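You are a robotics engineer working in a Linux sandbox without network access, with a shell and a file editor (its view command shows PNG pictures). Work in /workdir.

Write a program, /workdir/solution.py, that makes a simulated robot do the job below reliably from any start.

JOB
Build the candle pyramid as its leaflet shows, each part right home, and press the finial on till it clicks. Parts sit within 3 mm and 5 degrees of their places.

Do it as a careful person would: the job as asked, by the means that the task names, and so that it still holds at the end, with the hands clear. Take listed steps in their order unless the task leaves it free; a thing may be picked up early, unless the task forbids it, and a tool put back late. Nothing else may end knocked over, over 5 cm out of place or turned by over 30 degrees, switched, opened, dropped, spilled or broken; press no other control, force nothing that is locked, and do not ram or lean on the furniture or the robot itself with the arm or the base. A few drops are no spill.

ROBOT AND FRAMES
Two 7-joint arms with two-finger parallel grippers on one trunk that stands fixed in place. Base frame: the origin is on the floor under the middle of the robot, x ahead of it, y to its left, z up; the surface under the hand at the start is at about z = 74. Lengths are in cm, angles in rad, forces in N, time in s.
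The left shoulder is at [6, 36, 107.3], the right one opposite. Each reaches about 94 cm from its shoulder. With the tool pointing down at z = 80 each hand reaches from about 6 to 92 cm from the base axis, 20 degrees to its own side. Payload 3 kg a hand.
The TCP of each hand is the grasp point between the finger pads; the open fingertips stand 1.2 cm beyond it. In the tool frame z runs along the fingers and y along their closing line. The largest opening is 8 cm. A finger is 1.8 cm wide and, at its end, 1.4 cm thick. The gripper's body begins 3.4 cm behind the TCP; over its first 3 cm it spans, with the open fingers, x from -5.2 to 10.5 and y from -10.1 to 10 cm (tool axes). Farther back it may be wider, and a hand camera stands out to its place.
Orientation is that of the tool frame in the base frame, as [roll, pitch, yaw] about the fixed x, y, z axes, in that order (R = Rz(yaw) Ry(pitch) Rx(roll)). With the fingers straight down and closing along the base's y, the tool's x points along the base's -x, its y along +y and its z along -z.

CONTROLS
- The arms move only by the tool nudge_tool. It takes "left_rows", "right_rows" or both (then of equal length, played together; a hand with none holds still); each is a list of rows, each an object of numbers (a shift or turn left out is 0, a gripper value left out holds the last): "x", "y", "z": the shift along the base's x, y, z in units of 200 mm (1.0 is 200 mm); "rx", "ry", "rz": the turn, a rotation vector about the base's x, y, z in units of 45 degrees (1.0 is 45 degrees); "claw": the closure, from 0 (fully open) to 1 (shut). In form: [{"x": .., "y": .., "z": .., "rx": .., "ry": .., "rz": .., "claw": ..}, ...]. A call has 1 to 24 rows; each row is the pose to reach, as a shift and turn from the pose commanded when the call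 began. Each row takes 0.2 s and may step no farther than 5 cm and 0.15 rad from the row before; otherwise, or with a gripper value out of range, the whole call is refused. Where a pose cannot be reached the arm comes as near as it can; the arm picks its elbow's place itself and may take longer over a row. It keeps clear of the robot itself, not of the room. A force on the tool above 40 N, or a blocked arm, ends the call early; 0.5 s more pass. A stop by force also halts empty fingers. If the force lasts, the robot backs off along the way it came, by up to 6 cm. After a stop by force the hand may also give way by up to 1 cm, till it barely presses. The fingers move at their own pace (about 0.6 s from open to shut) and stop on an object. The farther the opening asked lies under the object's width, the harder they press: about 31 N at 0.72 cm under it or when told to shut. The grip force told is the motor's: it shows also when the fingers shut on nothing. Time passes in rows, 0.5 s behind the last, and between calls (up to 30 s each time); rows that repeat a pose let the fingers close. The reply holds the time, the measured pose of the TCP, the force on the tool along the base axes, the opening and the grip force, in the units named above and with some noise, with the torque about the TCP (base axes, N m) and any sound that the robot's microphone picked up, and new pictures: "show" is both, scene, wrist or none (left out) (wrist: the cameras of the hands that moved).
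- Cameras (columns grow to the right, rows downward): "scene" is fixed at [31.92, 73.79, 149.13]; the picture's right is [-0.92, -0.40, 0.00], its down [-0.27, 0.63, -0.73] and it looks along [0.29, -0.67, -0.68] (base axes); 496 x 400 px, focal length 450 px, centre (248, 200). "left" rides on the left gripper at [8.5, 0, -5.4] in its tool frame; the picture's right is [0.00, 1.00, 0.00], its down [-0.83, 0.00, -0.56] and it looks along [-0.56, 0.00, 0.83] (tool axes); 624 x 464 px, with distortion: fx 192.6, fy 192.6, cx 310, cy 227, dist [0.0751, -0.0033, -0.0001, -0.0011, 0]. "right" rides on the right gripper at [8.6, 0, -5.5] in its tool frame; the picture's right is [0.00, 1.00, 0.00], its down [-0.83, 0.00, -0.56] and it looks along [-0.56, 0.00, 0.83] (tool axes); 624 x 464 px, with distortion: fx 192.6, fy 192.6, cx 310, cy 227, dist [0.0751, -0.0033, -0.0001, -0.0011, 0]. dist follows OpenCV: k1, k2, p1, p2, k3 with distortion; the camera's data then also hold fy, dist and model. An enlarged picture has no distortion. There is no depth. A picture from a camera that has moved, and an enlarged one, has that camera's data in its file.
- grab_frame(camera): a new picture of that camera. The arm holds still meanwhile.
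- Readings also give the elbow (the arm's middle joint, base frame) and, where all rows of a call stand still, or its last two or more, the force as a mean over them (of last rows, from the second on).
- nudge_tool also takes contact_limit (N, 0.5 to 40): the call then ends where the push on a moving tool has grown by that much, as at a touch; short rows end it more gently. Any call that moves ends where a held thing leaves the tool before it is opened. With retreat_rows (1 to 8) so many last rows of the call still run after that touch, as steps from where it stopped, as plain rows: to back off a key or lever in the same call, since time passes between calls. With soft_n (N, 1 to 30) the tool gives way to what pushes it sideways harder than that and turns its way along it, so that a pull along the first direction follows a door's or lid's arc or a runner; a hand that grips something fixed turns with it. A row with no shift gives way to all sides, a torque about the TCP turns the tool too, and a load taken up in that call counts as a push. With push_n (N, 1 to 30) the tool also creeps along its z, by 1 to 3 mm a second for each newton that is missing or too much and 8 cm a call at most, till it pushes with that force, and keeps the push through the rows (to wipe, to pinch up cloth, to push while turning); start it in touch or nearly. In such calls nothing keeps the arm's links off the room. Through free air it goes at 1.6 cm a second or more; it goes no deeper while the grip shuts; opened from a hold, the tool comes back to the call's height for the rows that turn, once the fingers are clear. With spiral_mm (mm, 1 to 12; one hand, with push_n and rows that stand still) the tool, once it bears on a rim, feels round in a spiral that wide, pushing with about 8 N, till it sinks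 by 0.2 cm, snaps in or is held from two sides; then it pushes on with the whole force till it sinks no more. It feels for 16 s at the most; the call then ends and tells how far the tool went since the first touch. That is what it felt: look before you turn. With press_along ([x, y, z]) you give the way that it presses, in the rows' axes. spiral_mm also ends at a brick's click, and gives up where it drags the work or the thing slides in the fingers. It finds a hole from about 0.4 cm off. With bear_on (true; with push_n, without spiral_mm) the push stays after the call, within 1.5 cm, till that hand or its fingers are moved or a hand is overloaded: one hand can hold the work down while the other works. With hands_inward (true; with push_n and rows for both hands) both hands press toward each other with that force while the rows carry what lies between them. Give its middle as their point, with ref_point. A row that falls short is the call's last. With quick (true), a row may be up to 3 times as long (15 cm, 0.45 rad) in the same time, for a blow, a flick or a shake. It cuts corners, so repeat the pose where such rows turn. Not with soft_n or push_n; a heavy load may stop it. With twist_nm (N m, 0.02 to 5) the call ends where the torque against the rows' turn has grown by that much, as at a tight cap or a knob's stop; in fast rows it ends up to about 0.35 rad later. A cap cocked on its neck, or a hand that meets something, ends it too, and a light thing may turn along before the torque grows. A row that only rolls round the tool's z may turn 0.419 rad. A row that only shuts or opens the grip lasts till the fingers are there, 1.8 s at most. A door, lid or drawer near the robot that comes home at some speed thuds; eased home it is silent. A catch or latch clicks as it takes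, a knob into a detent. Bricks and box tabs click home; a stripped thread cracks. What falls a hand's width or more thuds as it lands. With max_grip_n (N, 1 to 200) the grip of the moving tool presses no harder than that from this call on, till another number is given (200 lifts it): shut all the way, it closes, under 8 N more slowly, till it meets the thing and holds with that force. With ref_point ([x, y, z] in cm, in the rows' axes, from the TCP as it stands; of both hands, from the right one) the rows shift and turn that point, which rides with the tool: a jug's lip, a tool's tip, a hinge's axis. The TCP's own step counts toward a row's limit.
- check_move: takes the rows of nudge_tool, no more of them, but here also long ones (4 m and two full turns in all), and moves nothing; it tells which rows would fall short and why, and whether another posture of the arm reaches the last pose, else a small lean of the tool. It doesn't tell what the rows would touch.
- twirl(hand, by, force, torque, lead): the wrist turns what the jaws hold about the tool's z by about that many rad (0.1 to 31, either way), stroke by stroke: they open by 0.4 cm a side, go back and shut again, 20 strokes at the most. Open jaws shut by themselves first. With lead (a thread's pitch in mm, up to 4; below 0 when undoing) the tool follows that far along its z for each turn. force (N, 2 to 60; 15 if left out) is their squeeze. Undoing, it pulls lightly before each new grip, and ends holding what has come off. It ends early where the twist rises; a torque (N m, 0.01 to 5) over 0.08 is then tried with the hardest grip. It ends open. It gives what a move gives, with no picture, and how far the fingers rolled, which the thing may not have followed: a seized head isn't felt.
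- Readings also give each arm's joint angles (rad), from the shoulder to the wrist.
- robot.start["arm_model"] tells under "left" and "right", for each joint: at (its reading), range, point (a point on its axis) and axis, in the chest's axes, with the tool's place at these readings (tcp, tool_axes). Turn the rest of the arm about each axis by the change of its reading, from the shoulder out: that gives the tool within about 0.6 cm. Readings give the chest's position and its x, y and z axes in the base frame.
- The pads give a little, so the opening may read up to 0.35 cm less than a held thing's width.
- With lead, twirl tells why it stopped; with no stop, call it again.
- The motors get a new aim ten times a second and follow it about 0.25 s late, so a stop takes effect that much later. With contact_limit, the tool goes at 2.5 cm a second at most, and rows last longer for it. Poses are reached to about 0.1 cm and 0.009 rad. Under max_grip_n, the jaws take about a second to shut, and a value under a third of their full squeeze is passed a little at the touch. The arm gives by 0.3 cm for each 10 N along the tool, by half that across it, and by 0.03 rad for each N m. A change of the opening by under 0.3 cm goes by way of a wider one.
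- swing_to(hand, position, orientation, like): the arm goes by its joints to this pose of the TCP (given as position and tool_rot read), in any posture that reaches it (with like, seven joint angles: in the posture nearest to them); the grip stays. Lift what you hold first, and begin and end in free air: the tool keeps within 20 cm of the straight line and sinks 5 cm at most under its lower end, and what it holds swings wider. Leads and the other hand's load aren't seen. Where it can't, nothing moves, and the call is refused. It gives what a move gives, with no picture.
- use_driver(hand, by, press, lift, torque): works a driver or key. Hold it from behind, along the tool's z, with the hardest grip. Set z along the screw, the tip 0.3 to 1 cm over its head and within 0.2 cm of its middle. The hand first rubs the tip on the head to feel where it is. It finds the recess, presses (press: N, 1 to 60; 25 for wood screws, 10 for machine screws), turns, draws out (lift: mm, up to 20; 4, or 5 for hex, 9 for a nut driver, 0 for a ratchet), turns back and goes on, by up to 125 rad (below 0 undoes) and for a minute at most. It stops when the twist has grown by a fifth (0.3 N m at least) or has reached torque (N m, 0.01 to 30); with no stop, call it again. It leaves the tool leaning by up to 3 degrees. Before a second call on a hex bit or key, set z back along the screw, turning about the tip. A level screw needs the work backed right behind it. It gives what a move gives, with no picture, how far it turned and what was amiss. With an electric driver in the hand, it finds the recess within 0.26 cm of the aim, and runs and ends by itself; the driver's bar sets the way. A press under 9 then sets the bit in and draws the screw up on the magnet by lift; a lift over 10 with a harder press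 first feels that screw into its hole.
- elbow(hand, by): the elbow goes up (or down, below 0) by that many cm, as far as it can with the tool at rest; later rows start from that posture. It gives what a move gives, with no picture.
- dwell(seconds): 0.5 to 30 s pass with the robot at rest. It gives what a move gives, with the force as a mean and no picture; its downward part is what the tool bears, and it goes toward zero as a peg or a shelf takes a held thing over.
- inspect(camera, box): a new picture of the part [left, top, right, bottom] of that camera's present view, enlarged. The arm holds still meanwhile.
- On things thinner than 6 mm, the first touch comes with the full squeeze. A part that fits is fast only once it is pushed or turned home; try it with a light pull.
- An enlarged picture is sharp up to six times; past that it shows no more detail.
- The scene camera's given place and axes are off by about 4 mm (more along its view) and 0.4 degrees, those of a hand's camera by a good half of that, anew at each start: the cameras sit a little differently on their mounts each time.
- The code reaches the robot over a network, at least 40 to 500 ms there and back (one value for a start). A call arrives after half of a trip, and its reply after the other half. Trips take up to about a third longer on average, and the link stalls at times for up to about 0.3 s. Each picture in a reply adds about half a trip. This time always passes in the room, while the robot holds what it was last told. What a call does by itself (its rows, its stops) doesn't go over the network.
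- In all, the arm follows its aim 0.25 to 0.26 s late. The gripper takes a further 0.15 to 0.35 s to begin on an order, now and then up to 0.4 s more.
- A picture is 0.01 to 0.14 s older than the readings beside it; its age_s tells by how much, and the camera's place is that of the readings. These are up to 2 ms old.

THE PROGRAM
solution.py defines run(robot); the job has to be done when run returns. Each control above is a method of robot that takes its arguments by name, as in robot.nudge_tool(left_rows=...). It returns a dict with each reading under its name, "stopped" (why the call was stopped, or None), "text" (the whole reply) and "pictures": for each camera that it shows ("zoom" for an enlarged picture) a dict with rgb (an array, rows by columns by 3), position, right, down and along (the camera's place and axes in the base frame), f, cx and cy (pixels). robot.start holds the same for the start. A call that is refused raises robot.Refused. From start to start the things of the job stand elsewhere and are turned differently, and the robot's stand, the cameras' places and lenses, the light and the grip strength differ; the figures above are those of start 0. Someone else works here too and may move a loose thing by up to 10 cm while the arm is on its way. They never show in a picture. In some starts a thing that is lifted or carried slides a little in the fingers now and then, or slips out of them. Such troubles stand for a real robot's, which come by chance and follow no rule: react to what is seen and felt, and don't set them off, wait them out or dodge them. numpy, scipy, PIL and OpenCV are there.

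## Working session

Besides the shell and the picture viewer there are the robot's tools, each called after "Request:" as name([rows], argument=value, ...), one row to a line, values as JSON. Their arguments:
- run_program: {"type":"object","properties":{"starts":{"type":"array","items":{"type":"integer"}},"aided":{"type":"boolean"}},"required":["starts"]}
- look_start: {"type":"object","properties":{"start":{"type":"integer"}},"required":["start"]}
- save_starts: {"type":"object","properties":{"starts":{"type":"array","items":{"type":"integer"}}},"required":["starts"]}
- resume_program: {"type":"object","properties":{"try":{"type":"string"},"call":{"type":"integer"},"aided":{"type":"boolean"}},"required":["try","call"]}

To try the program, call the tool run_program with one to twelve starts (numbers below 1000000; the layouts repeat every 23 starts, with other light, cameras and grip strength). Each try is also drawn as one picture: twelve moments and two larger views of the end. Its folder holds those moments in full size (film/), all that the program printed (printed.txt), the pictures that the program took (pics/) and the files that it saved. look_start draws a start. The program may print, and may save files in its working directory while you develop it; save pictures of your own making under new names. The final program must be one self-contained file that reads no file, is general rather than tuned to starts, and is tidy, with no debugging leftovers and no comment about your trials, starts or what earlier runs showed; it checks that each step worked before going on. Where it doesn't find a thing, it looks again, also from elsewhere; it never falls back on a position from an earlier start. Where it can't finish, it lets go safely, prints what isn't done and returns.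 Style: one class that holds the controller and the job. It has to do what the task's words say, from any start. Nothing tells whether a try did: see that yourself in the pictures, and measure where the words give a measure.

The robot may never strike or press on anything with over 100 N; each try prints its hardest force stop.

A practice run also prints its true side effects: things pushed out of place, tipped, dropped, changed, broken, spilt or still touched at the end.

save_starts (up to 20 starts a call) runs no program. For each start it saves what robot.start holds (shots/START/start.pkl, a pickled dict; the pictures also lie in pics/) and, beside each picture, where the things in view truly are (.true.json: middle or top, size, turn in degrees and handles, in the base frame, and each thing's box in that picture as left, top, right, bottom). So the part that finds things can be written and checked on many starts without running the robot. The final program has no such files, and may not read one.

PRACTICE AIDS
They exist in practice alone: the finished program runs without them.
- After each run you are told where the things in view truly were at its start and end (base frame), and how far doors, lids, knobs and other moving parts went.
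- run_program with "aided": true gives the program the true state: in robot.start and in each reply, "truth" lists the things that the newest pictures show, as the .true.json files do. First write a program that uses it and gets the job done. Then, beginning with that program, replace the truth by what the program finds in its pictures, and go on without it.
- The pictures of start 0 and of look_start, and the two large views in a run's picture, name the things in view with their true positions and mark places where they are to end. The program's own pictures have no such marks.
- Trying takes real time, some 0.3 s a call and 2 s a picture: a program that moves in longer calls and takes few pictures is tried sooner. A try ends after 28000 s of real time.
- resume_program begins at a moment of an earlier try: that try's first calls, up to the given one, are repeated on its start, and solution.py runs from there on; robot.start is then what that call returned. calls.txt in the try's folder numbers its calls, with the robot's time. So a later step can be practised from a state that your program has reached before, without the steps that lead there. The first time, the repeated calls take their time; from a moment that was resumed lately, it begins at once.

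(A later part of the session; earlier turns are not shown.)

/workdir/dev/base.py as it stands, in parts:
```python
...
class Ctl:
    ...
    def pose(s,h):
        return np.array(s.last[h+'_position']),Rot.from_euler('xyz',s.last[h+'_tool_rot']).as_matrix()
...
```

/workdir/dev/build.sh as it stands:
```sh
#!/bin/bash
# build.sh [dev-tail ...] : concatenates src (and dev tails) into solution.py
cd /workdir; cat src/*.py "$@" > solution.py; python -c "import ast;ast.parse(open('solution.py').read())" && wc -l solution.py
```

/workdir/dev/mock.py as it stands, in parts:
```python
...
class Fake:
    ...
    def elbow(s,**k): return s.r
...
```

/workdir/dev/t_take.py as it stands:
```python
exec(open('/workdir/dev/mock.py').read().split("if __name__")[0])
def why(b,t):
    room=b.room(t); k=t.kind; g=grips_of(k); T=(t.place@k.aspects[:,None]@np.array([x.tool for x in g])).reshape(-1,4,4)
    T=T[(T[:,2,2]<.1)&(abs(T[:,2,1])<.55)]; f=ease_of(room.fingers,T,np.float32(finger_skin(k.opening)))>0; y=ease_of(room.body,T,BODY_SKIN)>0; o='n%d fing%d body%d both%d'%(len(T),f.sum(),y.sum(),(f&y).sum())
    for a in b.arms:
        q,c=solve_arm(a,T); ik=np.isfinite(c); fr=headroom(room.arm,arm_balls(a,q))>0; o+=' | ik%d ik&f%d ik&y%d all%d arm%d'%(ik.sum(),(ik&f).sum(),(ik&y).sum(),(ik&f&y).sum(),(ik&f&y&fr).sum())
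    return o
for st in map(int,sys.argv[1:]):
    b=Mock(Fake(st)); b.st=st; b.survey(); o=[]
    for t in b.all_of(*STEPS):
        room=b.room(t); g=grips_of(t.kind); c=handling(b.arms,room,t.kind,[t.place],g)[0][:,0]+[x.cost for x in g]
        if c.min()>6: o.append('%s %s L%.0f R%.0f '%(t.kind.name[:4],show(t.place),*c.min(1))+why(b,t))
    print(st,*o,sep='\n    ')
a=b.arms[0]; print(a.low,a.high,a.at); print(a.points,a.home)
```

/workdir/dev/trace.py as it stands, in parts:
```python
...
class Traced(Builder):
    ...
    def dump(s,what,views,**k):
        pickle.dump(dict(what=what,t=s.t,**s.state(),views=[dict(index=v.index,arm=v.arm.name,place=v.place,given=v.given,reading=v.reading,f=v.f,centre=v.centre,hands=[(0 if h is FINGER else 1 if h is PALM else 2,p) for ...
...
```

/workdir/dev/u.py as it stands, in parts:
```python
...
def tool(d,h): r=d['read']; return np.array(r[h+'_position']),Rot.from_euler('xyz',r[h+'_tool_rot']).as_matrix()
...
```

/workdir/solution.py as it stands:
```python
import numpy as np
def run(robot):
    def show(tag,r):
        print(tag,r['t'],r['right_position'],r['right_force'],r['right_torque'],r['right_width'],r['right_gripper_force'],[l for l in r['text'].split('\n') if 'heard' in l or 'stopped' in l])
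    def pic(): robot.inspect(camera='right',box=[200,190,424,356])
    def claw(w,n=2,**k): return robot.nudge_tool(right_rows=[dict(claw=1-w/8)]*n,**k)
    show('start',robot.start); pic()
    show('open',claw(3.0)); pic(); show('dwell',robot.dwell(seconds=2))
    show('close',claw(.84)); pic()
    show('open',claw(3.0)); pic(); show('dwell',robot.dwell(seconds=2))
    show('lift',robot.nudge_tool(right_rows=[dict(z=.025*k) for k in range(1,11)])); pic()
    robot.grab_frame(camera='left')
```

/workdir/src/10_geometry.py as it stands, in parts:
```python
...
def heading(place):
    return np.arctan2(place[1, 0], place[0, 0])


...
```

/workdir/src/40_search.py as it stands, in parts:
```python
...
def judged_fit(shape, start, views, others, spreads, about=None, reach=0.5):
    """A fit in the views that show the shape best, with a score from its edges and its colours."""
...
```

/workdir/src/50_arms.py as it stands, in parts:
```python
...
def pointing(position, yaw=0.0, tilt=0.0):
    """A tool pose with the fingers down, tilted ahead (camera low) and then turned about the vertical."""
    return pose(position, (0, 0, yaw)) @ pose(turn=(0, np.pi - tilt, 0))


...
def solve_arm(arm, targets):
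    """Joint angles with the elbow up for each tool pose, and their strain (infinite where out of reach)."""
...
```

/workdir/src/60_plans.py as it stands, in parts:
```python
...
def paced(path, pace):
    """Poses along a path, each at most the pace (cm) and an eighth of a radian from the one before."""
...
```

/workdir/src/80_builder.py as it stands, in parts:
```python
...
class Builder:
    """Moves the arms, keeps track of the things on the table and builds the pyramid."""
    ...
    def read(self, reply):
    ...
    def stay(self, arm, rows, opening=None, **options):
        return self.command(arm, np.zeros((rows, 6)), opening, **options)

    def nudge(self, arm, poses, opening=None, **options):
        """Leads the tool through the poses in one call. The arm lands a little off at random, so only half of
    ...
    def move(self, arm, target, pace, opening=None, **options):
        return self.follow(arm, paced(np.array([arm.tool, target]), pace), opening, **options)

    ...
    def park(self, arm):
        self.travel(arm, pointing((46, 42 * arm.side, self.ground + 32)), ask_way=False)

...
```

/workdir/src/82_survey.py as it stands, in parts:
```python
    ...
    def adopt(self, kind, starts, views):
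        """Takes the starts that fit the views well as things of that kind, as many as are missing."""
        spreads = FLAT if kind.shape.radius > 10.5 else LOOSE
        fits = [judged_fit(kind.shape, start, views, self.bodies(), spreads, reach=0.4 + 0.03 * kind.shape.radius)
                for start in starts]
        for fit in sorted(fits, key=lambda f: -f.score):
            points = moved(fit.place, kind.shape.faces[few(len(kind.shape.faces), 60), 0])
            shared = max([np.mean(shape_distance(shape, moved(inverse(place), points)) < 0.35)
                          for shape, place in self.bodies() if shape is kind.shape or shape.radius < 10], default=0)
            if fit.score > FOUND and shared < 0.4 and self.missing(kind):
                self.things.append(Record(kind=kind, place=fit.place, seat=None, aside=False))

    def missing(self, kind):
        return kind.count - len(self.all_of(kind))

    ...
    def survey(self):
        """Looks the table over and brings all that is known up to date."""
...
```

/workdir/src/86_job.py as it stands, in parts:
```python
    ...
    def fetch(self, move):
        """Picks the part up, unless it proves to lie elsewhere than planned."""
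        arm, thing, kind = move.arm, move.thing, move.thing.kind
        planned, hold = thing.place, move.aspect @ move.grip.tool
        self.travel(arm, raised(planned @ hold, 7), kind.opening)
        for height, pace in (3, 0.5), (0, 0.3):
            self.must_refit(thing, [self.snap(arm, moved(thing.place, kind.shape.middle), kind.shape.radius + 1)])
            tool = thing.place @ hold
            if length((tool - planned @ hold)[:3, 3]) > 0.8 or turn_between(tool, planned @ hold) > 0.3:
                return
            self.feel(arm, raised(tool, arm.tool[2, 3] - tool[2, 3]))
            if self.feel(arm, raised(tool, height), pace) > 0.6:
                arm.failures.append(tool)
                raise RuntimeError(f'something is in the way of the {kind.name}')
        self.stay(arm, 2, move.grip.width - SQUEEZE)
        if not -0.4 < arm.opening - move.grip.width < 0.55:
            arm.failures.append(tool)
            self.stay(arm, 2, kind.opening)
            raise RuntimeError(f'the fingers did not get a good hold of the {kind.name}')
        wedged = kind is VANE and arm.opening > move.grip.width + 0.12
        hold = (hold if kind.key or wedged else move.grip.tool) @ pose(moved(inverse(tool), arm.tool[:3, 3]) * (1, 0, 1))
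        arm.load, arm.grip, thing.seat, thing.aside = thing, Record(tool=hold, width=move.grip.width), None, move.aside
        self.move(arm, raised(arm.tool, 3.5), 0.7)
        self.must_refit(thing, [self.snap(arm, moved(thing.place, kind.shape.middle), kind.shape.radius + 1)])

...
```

```bash
cd /workdir && export OMP_NUM_THREADS=1 && cat > /tmp/tail_post.py <<'E'


import pickle
def run(robot):
    b=Builder(robot); b.survey()
    pickle.dump(dict(things=[(t.kind.name,t.place) for t in b.things],clutter=b.clutter,table=b.table),open('lay1.pkl','wb'))
    print('missing',[k.name for k in (BASE,VANE_TRAY,CANDLE_TRAY,LEAFLET,*STEPS) if b.missing(k)])
    if abs(robot.start['left_position'][0]*100%7)>=0:
        out=open('posture.txt','w'); a=b.arms[1]; b.park(b.arms[0])
        def show(tag,r=None): print(tag,r and r['t'],np.round(a.tool[:3,3],1),np.round(a.joints,2),np.round(solve_arm(a,a.tool[None])[0][0],2),r and [l[:150] for l in r['text'].split('\n') if l.strip() and not l.startswith(('left_','right_','chest','t:','left joints','right joints'))],file=out,flush=True)
        def go(x,y,z,yaw=0): show('go',b.nudge(a,paced(np.array([a.tool,pointing((x,y,z),yaw)]),3.5)))
        def up(by=30):
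            try: show('elbow',b.read(robot.elbow(hand='right',by=by)))
            except robot.Refused as e: print('refused',e,file=out)
        def swing(T=None):
            T=a.reading if T is None else T
            try: show('swing',b.read(robot.swing_to(hand='right',position=T[:3,3].tolist(),orientation=Rotation.from_matrix(T[:3,:3]).as_euler('xyz').tolist(),like=solve_arm(a,T[None])[0][0].tolist())))
            except robot.Refused as e: print('refused',e,file=out)
        show('now',b.stay(a,1)); go(70,-10,106); up(); go(46,-42,106); up(); go(75,-15,106); up(); up(-3); up(); go(54,-40,106); go(50,-10,106); go(70,-10,106); go(75,-40,106); go(50,-40,106); up(); go(50,-10,106); go(70,-10,106); swing(); go(46,-42,106); swing(); swing(pointing((70,-10,106),1))
E
python - <<'E'
def sub(f,a,b,n=1):
    s=open('src/'+f).read(); assert s.count(a)>=1,(f,a); open('src/'+f,'w').write(s.replace(a,b,n))
sub('82_survey.py',"""        fits = [judged_fit(kind.shape, start, views,""","""        if spreads is FLAT:
            starts = [pose((*start[:2, 3], self.ground), heading(start) * UP) for start in starts]
        fits = [judged_fit(kind.shape, start, views,""")
sub('86_job.py',"Record(tool=hold, width=move.grip.width)","Record(tool=hold, width=move.grip.width, cost=0)")
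E
dev/build.sh /tmp/tail_post.py; python dev/t_take.py 0 1 2 3 4 12 13 14 15 16 17 18 19 20 21 22 | head -70 | cut -c1-170
```

```text
1816 solution.py
0
    fini (51.71 -2.94 75.25 | 91.3 78.7 176.2) L7 R7 n640 fing54 body138 both22 | ik554 ik&f46 ik&y52 all14 arm14 | ik349 ik&f25 ik&y92 all13 arm13
1
2
    vane (86.29 4.31 75.21 | -36.6 7.8 104.3) L10 Rinf n787 fing429 body94 both85 | ik109 ik&f61 ik&y12 all12 arm12 | ik0 ik&f0 ik&y0 all0 arm0
3
    vane (46.90 2.65 75.36 | -37.4 7.8 -73.2) L7 R8 n787 fing438 body194 both181 | ik533 ik&f283 ik&y87 all83 arm83 | ik555 ik&f310 ik&y117 all109 arm109
    vane (49.27 -17.74 77.53 | 164.4 16.7 -135.9) Linf Rinf n212 fing90 body0 both0 | ik172 ik&f70 ik&y0 all0 arm0 | ik161 ik&f60 ik&y0 all0 arm0
4
    vane (84.83 6.50 75.20 | -36.8 7.6 51.8) Linf Rinf n787 fing392 body177 both156 | ik141 ik&f53 ik&y0 all0 arm0 | ik0 ik&f0 ik&y0 all0 arm0
    acor (90.31 25.91 74.02 | -0.5 0.2 18.7) Linf Rinf n1824 fing1824 body599 both599 | ik267 ik&f267 ik&y33 all33 arm0 | ik0 ik&f0 ik&y0 all0 arm0
12
    cand (86.04 34.38 75.12 | -0.7 0.7 0.5) L8 Rinf n3648 fing3084 body748 both746 | ik1079 ik&f800 ik&y6 all6 arm6 | ik0 ik&f0 ik&y0 all0 arm0
    vane (85.74 10.90 75.09 | -36.4 7.4 68.0) Linf Rinf n787 fing30 body183 both20 | ik144 ik&f0 ik&y2 all0 arm0 | ik0 ik&f0 ik&y0 all0 arm0
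    toad (92.85 37.32 73.96 | -1.2 0.6 -1.3) Linf Rinf n3552 fing2568 body541 both526 | ik344 ik&f250 ik&y3 all3 arm0 | ik0 ik&f0 ik&y0 all0 arm0
13
    vane (79.72 -4.76 75.37 | -36.5 7.7 -27.7) L10 R8 n787 fing541 body192 both186 | ik90 ik&f53 ik&y13 all13 arm13 | ik295 ik&f209 ik&y73 all67 arm67
    vane (84.22 5.83 75.42 | -37.7 8.0 -13.6) Linf Rinf n787 fing560 body281 both265 | ik118 ik&f84 ik&y56 all52 arm0 | ik0 ik&f0 ik&y0 all0 arm0
14
    vane (79.63 6.13 75.33 | -36.0 7.5 43.1) L6 R11 n787 fing460 body221 both207 | ik332 ik&f219 ik&y68 all64 arm36 | ik86 ik&f48 ik&y2 all2 arm2
15
    vane (83.80 0.60 75.31 | -36.3 7.2 -103.9) Linf R10 n787 fing518 body266 both250 | ik70 ik&f18 ik&y0 all0 arm0 | ik71 ik&f54 ik&y13 all13 arm13
16
    vane (80.66 10.24 75.51 | -36.2 8.3 -37.7) L13 Rinf n787 fing619 body121 both121 | ik226 ik&f165 ik&y6 all6 arm6 | ik0 ik&f0 ik&y0 all0 arm0
17
    vane (49.49 -8.64 75.20 | -35.6 8.1 -89.9) L7 R8 n787 fing420 body175 both156 | ik506 ik&f267 ik&y90 all83 arm83 | ik530 ik&f293 ik&y102 all89 arm89
    vane (86.92 12.84 75.12 | -36.4 7.6 66.9) Linf Rinf n787 fing392 body205 both174 | ik129 ik&f44 ik&y0 all0 arm0 | ik0 ik&f0 ik&y0 all0 arm0
18
    vane (81.24 11.02 75.25 | -35.8 7.7 69.7) L9 Rinf n787 fing470 body195 both180 | ik270 ik&f161 ik&y45 all42 arm14 | ik0 ik&f0 ik&y0 all0 arm0
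    fir  (49.63 53.07 75.98 | -157.6 72.2 -73.0) Linf Rinf n224 fing36 body0 both0 | ik224 ik&f36 ik&y0 all0 arm0 | ik0 ik&f0 ik&y0 all0 arm0
    toad (57.40 53.66 73.98 | 0.1 -0.6 58.5) L6 Rinf n3552 fing1120 body25 both25 | ik2374 ik&f699 ik&y3 all3 arm3 | ik0 ik&f0 ik&y0 all0 arm0
19
20
    vane (77.39 -21.63 76.17 | -37.3 7.4 -109.9) Linf Rinf n787 fing542 body0 both0 | ik0 ik&f0 ik&y0 all0 arm0 | ik356 ik&f240 ik&y0 all0 arm0
    vane (82.02 2.17 75.17 | -36.2 7.6 55.3) Linf Rinf n787 fing383 body101 both94 | ik153 ik&f59 ik&y0 all0 arm0 | ik147 ik&f50 ik&y0 all0 arm0
    fir  (65.03 37.05 74.96 | 0.9 0.2 -10.3) L7 Rinf n1344 fing1052 body15 both15 | ik764 ik&f614 ik&y3 all3 arm3 | ik0 ik&f0 ik&y0 all0 arm0
21
    vane (46.37 15.56 75.24 | -37.2 7.5 -97.9) L7 R7 n787 fing453 body157 both146 | ik596 ik&f344 ik&y92 all84 arm84 | ik382 ik&f220 ik&y78 all73 arm73
    vane (49.97 -15.23 76.09 | -36.8 6.6 -82.0) L7 R8 n787 fing459 body229 both198 | ik440 ik&f258 ik&y126 all108 arm108 | ik570 ik&f335 ik&y161 all134 arm134
    vane (78.01 -9.66 76.08 | -37.9 7.5 -92.6) Linf R16 n787 fing485 body2 both2 | ik64 ik&f16 ik&y0 all0 arm0 | ik253 ik&f183 ik&y1 all1 arm1
22
    vane (84.71 7.99 75.14 | -36.7 7.8 -105.2) Linf Rinf n787 fing399 body199 both169 | ik106 ik&f24 ik&y0 all0 arm0 | ik10 ik&f2 ik&y0 all0 arm0
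[-2.78 -1.65 -2.78  0.62 -2.3   0.2  -3.57] [2.78 1.65 2.78 2.96 2.3  3.04 2.  ] [ 0.08 -0.07  0.1   2.26  0.01  0.94  0.17]
[[  6.    36.01 107.3 ]
 [  6.    36.01 107.3 ]
 [  3.86  36.17 138.83]
 [ 11.96  34.72 139.39]
 [ 47.37  28.53 123.58]
 [ 47.37  28.53 123.58]
 [ 56.05  27.03 112.88]] [[ -1.    -0.     0.    56.05]
 [ -0.     1.     0.    27.03]
 [  0.     0.    -1.   102.88]
 [  0.     0.     0.     1.  ]]
```

Request:
run_program(starts=[5,6,7,8,9,10,11])

```text
start 5: the program ran to its end; ended at 116 s after 49 calls; force stops 0; side effects: none; picture: runs/019_start5/film.png
truly, at the start (base frame, cm): pyramid base middle [75.1, -0.2, 76.6], turned 93.0 degrees; turntable middle [92.9, 25.5, 82.5], turned -61.0 degrees; wooden fir tree middle [54.3, 6.9, 77.0], turned -39.0 degrees; wooden toadstool middle [54.5, 17.3, 77.2], turned -51.0 degrees; wooden acorn middle [76.4, 30.4, 77.5], turned 85.0 degrees; candle middle [81.0, 36.0, 78.1], turned -90.0 degrees; candle middle [81.0, 30.5, 78.1], turned -90.0 degrees; candle middle [81.0, 25.0, 78.1], turned -90.0 degrees; candle middle [81.0, 19.5, 78.1], turned -90.0 degrees; turned pillar middle [68.5, 19.5, 81.9], turned -90.0 degrees; turned pillar middle [74.5, 19.5, 81.9], turned -90.0 degrees; bridge bar middle [74.5, -35.0, 75.6], turned 0.0 degrees; vane hub middle [66.6, -43.7, 74.9], turned 167.0 degrees; vane middle [53.7, -26.9, 75.2], turned 169.0 degrees; vane middle [50.8, -4.8, 74.5], turned 145.0 degrees; vane middle [55.7, -40.0, 75.0], turned -35.0 degrees
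truly, at the end (base frame, cm): pyramid base middle [75.1, -0.2, 76.6], turned 93.0 degrees; turntable middle [92.9, 25.5, 82.5], turned -61.0 degrees; wooden fir tree middle [54.3, 6.9, 77.0], turned -39.0 degrees; wooden toadstool middle [54.5, 17.3, 77.2], turned -51.0 degrees; wooden acorn middle [76.4, 30.4, 77.5], turned 85.0 degrees; candle middle [81.0, 36.0, 78.1], turned -90.0 degrees; candle middle [81.0, 30.5, 78.1], turned -90.0 degrees; candle middle [81.0, 25.0, 78.1], turned -90.0 degrees; candle middle [81.0, 19.5, 78.1], turned -90.0 degrees; turned pillar middle [68.5, 19.5, 81.9], turned -90.0 degrees; turned pillar middle [74.5, 19.5, 81.9], turned -90.0 degrees; bridge bar middle [74.5, -35.0, 75.6], turned 0.0 degrees; vane hub middle [66.6, -43.7, 74.9], turned 167.0 degrees; vane middle [53.7, -26.9, 75.2], turned 169.0 degrees; vane middle [50.8, -4.8, 74.5], turned 145.0 degrees; vane middle [55.7, -40.0, 75.0], turned -35.0 degrees
missing []

start 6: the program ran to its end; ended at 110 s after 48 calls; force stops 0; side effects: none; picture: runs/019_start6/film.png
truly, at the start (base frame, cm): pyramid base middle [62.8, 15.6, 76.6], turned -178.0 degrees; turntable middle [70.5, 47.5, 83.4], turned -90.0 degrees; wooden fir tree middle [72.2, 60.6, 77.0], turned -120.0 degrees; wooden toadstool middle [91.2, 54.7, 76.3], turned 97.0 degrees; wooden acorn middle [57.4, 41.5, 77.5], turned 132.0 degrees; candle middle [81.0, 51.0, 78.1], turned -90.0 degrees; candle middle [81.0, 45.5, 78.1], turned -90.0 degrees; candle middle [81.0, 40.0, 78.1], turned -90.0 degrees; candle middle [81.0, 34.5, 78.1], turned -90.0 degrees; turned pillar middle [68.5, 34.5, 81.9], turned -90.0 degrees; turned pillar middle [74.5, 34.5,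 81.9], turned -90.0 degrees; bridge bar middle [78.6, -24.9, 75.6], turned 48.0 degrees; vane hub middle [54.6, -25.4, 75.7], turned 111.0 degrees; vane middle [56.0, -7.5, 76.7], turned -90.0 degrees; vane middle [63.1, -11.5, 75.6], turned 66.0 degrees; vane middle [91.3, 17.9, 74.7], turned -22.0 degrees
truly, at the end (base frame, cm): pyramid base middle [62.8, 15.6, 76.6], turned -178.0 degrees; turntable middle [70.5, 47.5, 83.4], turned -90.0 degrees; wooden fir tree middle [72.2, 60.6, 77.0], turned -120.0 degrees; wooden toadstool middle [91.2, 54.7, 76.3], turned 97.0 degrees; wooden acorn middle [57.4, 41.5, 77.5], turned 132.0 degrees; candle middle [81.0, 51.0, 78.1], turned -90.0 degrees; candle middle [81.0, 45.5, 78.1], turned -90.0 degrees; candle middle [81.0, 40.0, 78.1], turned -90.0 degrees; candle middle [81.0, 34.5, 78.1], turned -90.0 degrees; turned pillar middle [68.5, 34.5, 81.9], turned -90.0 degrees; turned pillar middle [74.5, 34.5, 81.9], turned -90.0 degrees; bridge bar middle [78.6, -24.9, 75.6], turned 48.0 degrees; vane hub middle [54.6, -25.4, 75.7], turned 111.0 degrees; vane middle [56.0, -7.5, 76.7], turned -90.0 degrees; vane middle [63.1, -11.5, 75.6], turned 66.0 degrees; vane middle [91.3, 17.9, 74.7], turned -22.0 degrees
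missing []

start 7: the program ran to its end; ended at 106 s after 48 calls; force stops 0; side effects: none; picture: runs/019_start7/film.png
truly, at the start (base frame, cm): pyramid base middle [76.2, 1.7, 76.6], turned -87.0 degrees; turntable middle [69.9, 31.7, 83.4], turned -157.0 degrees; wooden fir tree middle [62.9, 46.3, 77.0], turned 55.0 degrees; wooden toadstool middle [59.1, 11.7, 75.3], turned 15.0 degrees; wooden acorn middle [60.0, 2.8, 76.6], turned 79.0 degrees; candle middle [86.0, 36.0, 78.1], turned -90.0 degrees; candle middle [86.0, 30.5, 78.1], turned -90.0 degrees; candle middle [86.0, 25.0, 78.1], turned -90.0 degrees; candle middle [86.0, 19.5, 78.1], turned -90.0 degrees; turned pillar middle [73.5, 19.5, 81.9], turned -90.0 degrees; turned pillar middle [79.5, 19.5, 81.9], turned -90.0 degrees; bridge bar middle [60.1, -40.6, 75.6], turned -91.0 degrees; vane hub middle [81.3, -48.7, 74.9], turned -42.0 degrees; vane middle [61.0, -22.5, 76.7], turned -90.0 degrees; vane middle [66.2, -22.5, 76.7], turned -90.0 degrees; vane middle [71.4, -22.5, 76.7], turned -90.0 degrees
truly, at the end (base frame, cm): pyramid base middle [76.2, 1.7, 76.6], turned -87.0 degrees; turntable middle [69.9, 31.7, 83.4], turned -157.0 degrees; wooden fir tree middle [62.9, 46.3, 77.0], turned 55.0 degrees; wooden toadstool middle [59.1, 11.7, 75.3], turned 15.0 degrees; wooden acorn middle [60.0, 2.8, 76.6], turned 79.0 degrees; candle middle [86.0, 36.0, 78.1], turned -90.0 degrees; candle middle [86.0, 30.5, 78.1], turned -90.0 degrees; candle middle [86.0, 25.0, 78.1], turned -90.0 degrees; candle middle [86.0, 19.5, 78.1], turned -90.0 degrees; turned pillar middle [73.5, 19.5, 81.9], turned -90.0 degrees; turned pillar middle [79.5, 19.5, 81.9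], turned -90.0 degrees; bridge bar middle [60.1, -40.6, 75.6], turned -91.0 degrees; vane hub middle [81.3, -48.7, 74.9], turned -42.0 degrees; vane middle [61.0, -22.5, 76.7], turned -90.0 degrees; vane middle [66.2, -22.5, 76.7], turned -90.0 degrees; vane middle [71.4, -22.5, 76.7], turned -90.0 degrees
missing []

start 8: the program ran to its end; ended at 109 s after 48 calls; force stops 0; side effects: none; picture: runs/019_start8/film.png
truly, at the start (base frame, cm): pyramid base middle [58.2, 5.9, 76.6], turned -88.0 degrees; turntable middle [61.1, 39.4, 83.4], turned 66.0 degrees; wooden fir tree middle [55.0, 20.6, 77.9], turned 8.0 degrees; wooden toadstool middle [84.2, 18.3, 76.3], turned -75.0 degrees; wooden acorn middle [43.3, 30.3, 76.6], turned 14.0 degrees; candle middle [76.0, 41.0, 78.1], turned -90.0 degrees; candle middle [76.0, 35.5, 78.1], turned -90.0 degrees; candle middle [76.0, 30.0, 78.1], turned -90.0 degrees; candle middle [76.0, 24.5, 78.1], turned -90.0 degrees; turned pillar middle [63.5, 24.5, 81.9], turned -90.0 degrees; turned pillar middle [69.5, 24.5, 81.9], turned -90.0 degrees; bridge bar middle [62.3, -39.4, 75.3], turned 72.0 degrees; vane hub middle [50.4, -32.1, 75.8], turned -78.0 degrees; vane middle [48.0, -19.4, 75.3], turned 105.0 degrees; vane middle [56.2, -17.5, 76.7], turned -90.0 degrees; vane middle [61.4, -17.5, 76.7], turned -90.0 degrees
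truly, at the end (base frame, cm): pyramid base middle [58.2, 5.9, 76.6], turned -88.0 degrees; turntable middle [61.1, 39.4, 83.4], turned 66.0 degrees; wooden fir tree middle [55.0, 20.6, 77.9], turned 8.0 degrees; wooden toadstool middle [84.2, 18.3, 76.3], turned -75.0 degrees; wooden acorn middle [43.3, 30.3, 76.6], turned 14.0 degrees; candle middle [76.0, 41.0, 78.1], turned -90.0 degrees; candle middle [76.0, 35.5, 78.1], turned -90.0 degrees; candle middle [76.0, 30.0, 78.1], turned -90.0 degrees; candle middle [76.0, 24.5, 78.1], turned -90.0 degrees; turned pillar middle [63.5, 24.5, 81.9], turned -90.0 degrees; turned pillar middle [69.5, 24.5, 81.9], turned -90.0 degrees; bridge bar middle [62.3, -39.4, 75.3], turned 72.0 degrees; vane hub middle [50.4, -32.1, 75.8], turned -78.0 degrees; vane middle [48.0, -19.4, 75.3], turned 105.0 degrees; vane middle [56.2, -17.5, 76.7], turned -90.0 degrees; vane middle [61.4, -17.5, 76.7], turned -90.0 degrees
missing []

start 9: the program ran to its end; ended at 110 s after 48 calls; force stops 0; side effects: none; picture: runs/019_start9/film.png
truly, at the start (base frame, cm): pyramid base middle [66.0, 5.0, 76.6], turned -90.0 degrees; turntable middle [65.5, 37.5, 83.4], turned -90.0 degrees; wooden fir tree middle [56.4, 48.8, 77.0], turned 9.0 degrees; wooden toadstool middle [50.8, 8.2, 76.3], turned -74.0 degrees; wooden acorn middle [52.0, -4.4, 76.6], turned 88.0 degrees; candle middle [76.0, 41.0, 78.1], turned -90.0 degrees; candle middle [76.0, 35.5, 78.1], turned -90.0 degrees; candle middle [76.0, 30.0, 78.1], turned -90.0 degrees; candle middle [76.0, 24.5, 78.1], turned -90.0 degrees; turned pillar middle [63.5, 24.5, 81.9], turned -90.0 degrees; turned pillar middle [69.5, 24.5, 81.9],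 turned -90.0 degrees; bridge bar middle [67.1, -29.3, 75.6], turned 179.0 degrees; vane hub middle [48.6, -28.6, 75.8], turned 75.0 degrees; vane middle [85.1, 1.5, 74.7], turned 6.0 degrees; vane middle [56.2, -17.5, 76.7], turned -90.0 degrees; vane middle [61.4, -17.5, 76.7], turned -90.0 degrees
truly, at the end (base frame, cm): pyramid base middle [66.0, 5.0, 76.6], turned -90.0 degrees; turntable middle [65.5, 37.5, 83.4], turned -90.0 degrees; wooden fir tree middle [56.4, 48.8, 77.0], turned 9.0 degrees; wooden toadstool middle [50.8, 8.2, 76.3], turned -74.0 degrees; wooden acorn middle [52.0, -4.4, 76.6], turned 88.0 degrees; candle middle [76.0, 41.0, 78.1], turned -90.0 degrees; candle middle [76.0, 35.5, 78.1], turned -90.0 degrees; candle middle [76.0, 30.0, 78.1], turned -90.0 degrees; candle middle [76.0, 24.5, 78.1], turned -90.0 degrees; turned pillar middle [63.5, 24.5, 81.9], turned -90.0 degrees; turned pillar middle [69.5, 24.5, 81.9], turned -90.0 degrees; bridge bar middle [67.1, -29.3, 75.6], turned 179.0 degrees; vane hub middle [48.6, -28.6, 75.8], turned 75.0 degrees; vane middle [85.1, 1.5, 74.7], turned 6.0 degrees; vane middle [56.2, -17.5, 76.7], turned -90.0 degrees; vane middle [61.4, -17.5, 76.7], turned -90.0 degrees
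missing []

start 10: the program ran to its end; ended at 108 s after 48 calls; force stops 0; side effects: none; picture: runs/019_start10/film.png
truly, at the start (base frame, cm): pyramid base middle [66.0, 10.0, 76.6], turned -90.0 degrees; turntable middle [64.3, 43.6, 83.4], turned -2.0 degrees; wooden fir tree middle [49.4, 45.2, 77.9], turned -42.0 degrees; wooden toadstool middle [87.9, 37.1, 76.3], turned 75.0 degrees; wooden acorn middle [58.4, 33.0, 77.5], turned -150.0 degrees; candle middle [76.0, 46.0, 78.1], turned -90.0 degrees; candle middle [76.0, 40.5, 78.1], turned -90.0 degrees; candle middle [76.0, 35.0, 78.1], turned -90.0 degrees; candle middle [76.0, 29.5, 78.1], turned -90.0 degrees; turned pillar middle [63.5, 29.5, 81.9], turned -90.0 degrees; turned pillar middle [69.5, 29.5, 81.9], turned -90.0 degrees; bridge bar middle [69.5, -25.0, 75.6], turned 0.0 degrees; vane hub middle [51.3, -36.2, 74.9], turned 88.0 degrees; vane middle [66.3, -34.9, 74.7], turned -148.0 degrees; vane middle [45.3, 1.6, 74.5], turned -149.0 degrees; vane middle [61.4, -12.5, 76.7], turned -90.0 degrees
truly, at the end (base frame, cm): pyramid base middle [66.0, 10.0, 76.6], turned -90.0 degrees; turntable middle [64.3, 43.6, 83.4], turned -2.0 degrees; wooden fir tree middle [49.4, 45.2, 77.9], turned -42.0 degrees; wooden toadstool middle [87.9, 37.1, 76.3], turned 75.0 degrees; wooden acorn middle [58.4, 33.0, 77.5], turned -150.0 degrees; candle middle [76.0, 46.0, 78.1], turned -90.0 degrees; candle middle [76.0, 40.5, 78.1], turned -90.0 degrees; candle middle [76.0, 35.0, 78.1], turned -90.0 degrees; candle middle [76.0, 29.5, 78.1], turned -90.0 degrees; turned pillar middle [63.5, 29.5, 81.9], turned -90.0 degrees; turned pillar middle [69.5, 29.5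, 81.9], turned -90.0 degrees; bridge bar middle [69.5, -25.0, 75.6], turned 0.0 degrees; vane hub middle [51.3, -36.2, 74.9], turned 88.0 degrees; vane middle [66.3, -34.9, 74.7], turned -148.0 degrees; vane middle [45.3, 1.6, 74.5], turned -149.0 degrees; vane middle [61.4, -12.5, 76.7], turned -90.0 degrees
missing ['vane']

start 11: the program ran to its end; ended at 120 s after 49 calls; force stops 0; side effects: none; picture: runs/019_start11/film.png
truly, at the start (base frame, cm): pyramid base middle [65.6, -3.4, 76.6], turned -89.0 degrees; turntable middle [60.2, 27.8, 83.4], turned -74.0 degrees; wooden fir tree middle [49.5, 3.3, 75.0], turned 173.0 degrees; wooden toadstool middle [51.7, 14.5, 77.2], turned -169.0 degrees; wooden acorn middle [59.0, 39.9, 76.6], turned -73.0 degrees; candle middle [76.0, 31.0, 78.1], turned -90.0 degrees; candle middle [76.0, 25.5, 78.1], turned -90.0 degrees; candle middle [76.0, 20.0, 78.1], turned -90.0 degrees; candle middle [76.0, 14.5, 78.1], turned -90.0 degrees; turned pillar middle [63.5, 14.5, 81.9], turned -90.0 degrees; turned pillar middle [69.5, 14.5, 81.9], turned -90.0 degrees; bridge bar middle [45.4, -31.8, 74.7], turned 92.0 degrees; vane hub middle [55.3, -54.2, 74.9], turned 121.0 degrees; vane middle [49.2, -7.9, 74.7], turned -104.0 degrees; vane middle [56.2, -27.5, 76.7], turned -90.0 degrees; vane middle [61.4, -27.5, 76.7], turned -90.0 degrees
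truly, at the end (base frame, cm): pyramid base middle [65.6, -3.4, 76.6], turned -89.0 degrees; turntable middle [60.2, 27.8, 83.4], turned -74.0 degrees; wooden fir tree middle [49.5, 3.3, 75.0], turned 173.0 degrees; wooden toadstool middle [51.7, 14.5, 77.2], turned -169.0 degrees; wooden acorn middle [59.0, 39.9, 76.6], turned -73.0 degrees; candle middle [76.0, 31.0, 78.1], turned -90.0 degrees; candle middle [76.0, 25.5, 78.1], turned -90.0 degrees; candle middle [76.0, 20.0, 78.1], turned -90.0 degrees; candle middle [76.0, 14.5, 78.1], turned -90.0 degrees; turned pillar middle [63.5, 14.5, 81.9], turned -90.0 degrees; turned pillar middle [69.5, 14.5, 81.9], turned -90.0 degrees; bridge bar middle [45.4, -31.8, 74.7], turned 92.0 degrees; vane hub middle [55.3, -54.2, 74.9], turned 121.0 degrees; vane middle [49.2, -7.9, 74.7], turned -104.0 degrees; vane middle [56.2, -27.5, 76.7], turned -90.0 degrees; vane middle [61.4, -27.5, 76.7], turned -90.0 degrees
missing []
```

```bash
cd /workdir; wc -l src/*.py; ls dev; ls runs | tail -30
```

```text
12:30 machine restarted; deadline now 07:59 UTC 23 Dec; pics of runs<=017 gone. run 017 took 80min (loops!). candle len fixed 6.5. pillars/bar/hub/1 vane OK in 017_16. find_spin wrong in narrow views
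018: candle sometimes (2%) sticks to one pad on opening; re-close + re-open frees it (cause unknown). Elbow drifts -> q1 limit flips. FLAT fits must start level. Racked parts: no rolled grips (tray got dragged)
    9 src/00_head.py
  256 src/10_geometry.py
  120 src/20_parts.py
   31 src/25_maps.py
  132 src/30_edges.py
  292 src/40_search.py
  141 src/50_arms.py
  184 src/60_plans.py
  208 src/80_builder.py
  157 src/82_survey.py
   95 src/84_moves.py
  172 src/86_job.py
 1797 total
base.py
build.sh
cal0.py
ev.sh
exp_assembly.py
lay0.pkl
lay1.pkl
lay12.pkl
lay13.pkl
lay14.pkl
lay15.pkl
lay16.pkl
lay17.pkl
lay18.pkl
lay19.pkl
lay2.pkl
lay20.pkl
lay21.pkl
lay22.pkl
lay3.pkl
lay4.pkl
lg.sh
load.py
mfit.py
mock.py
mock0.py
mosaic.py
old.py
ortho.py
rp.py
sv.py
t_search.py
t_stock.py
t_take.py
tail_noise.py
tail_survey.py
tile.py
trace.py
u.py
013_start18
013_start19
013_start20
013_start21
013_start22
013_start23
014_start16
014_start22
015_start1
015_start14
015_start16
015_start2
016_start1
016_start14
017_start1
017_start13
017_start14
017_start15
017_start16
017_start2
017_start3
017_start4
018_start2
019_start10
019_start11
019_start5
019_start6
019_start7
019_start8
019_start9
```

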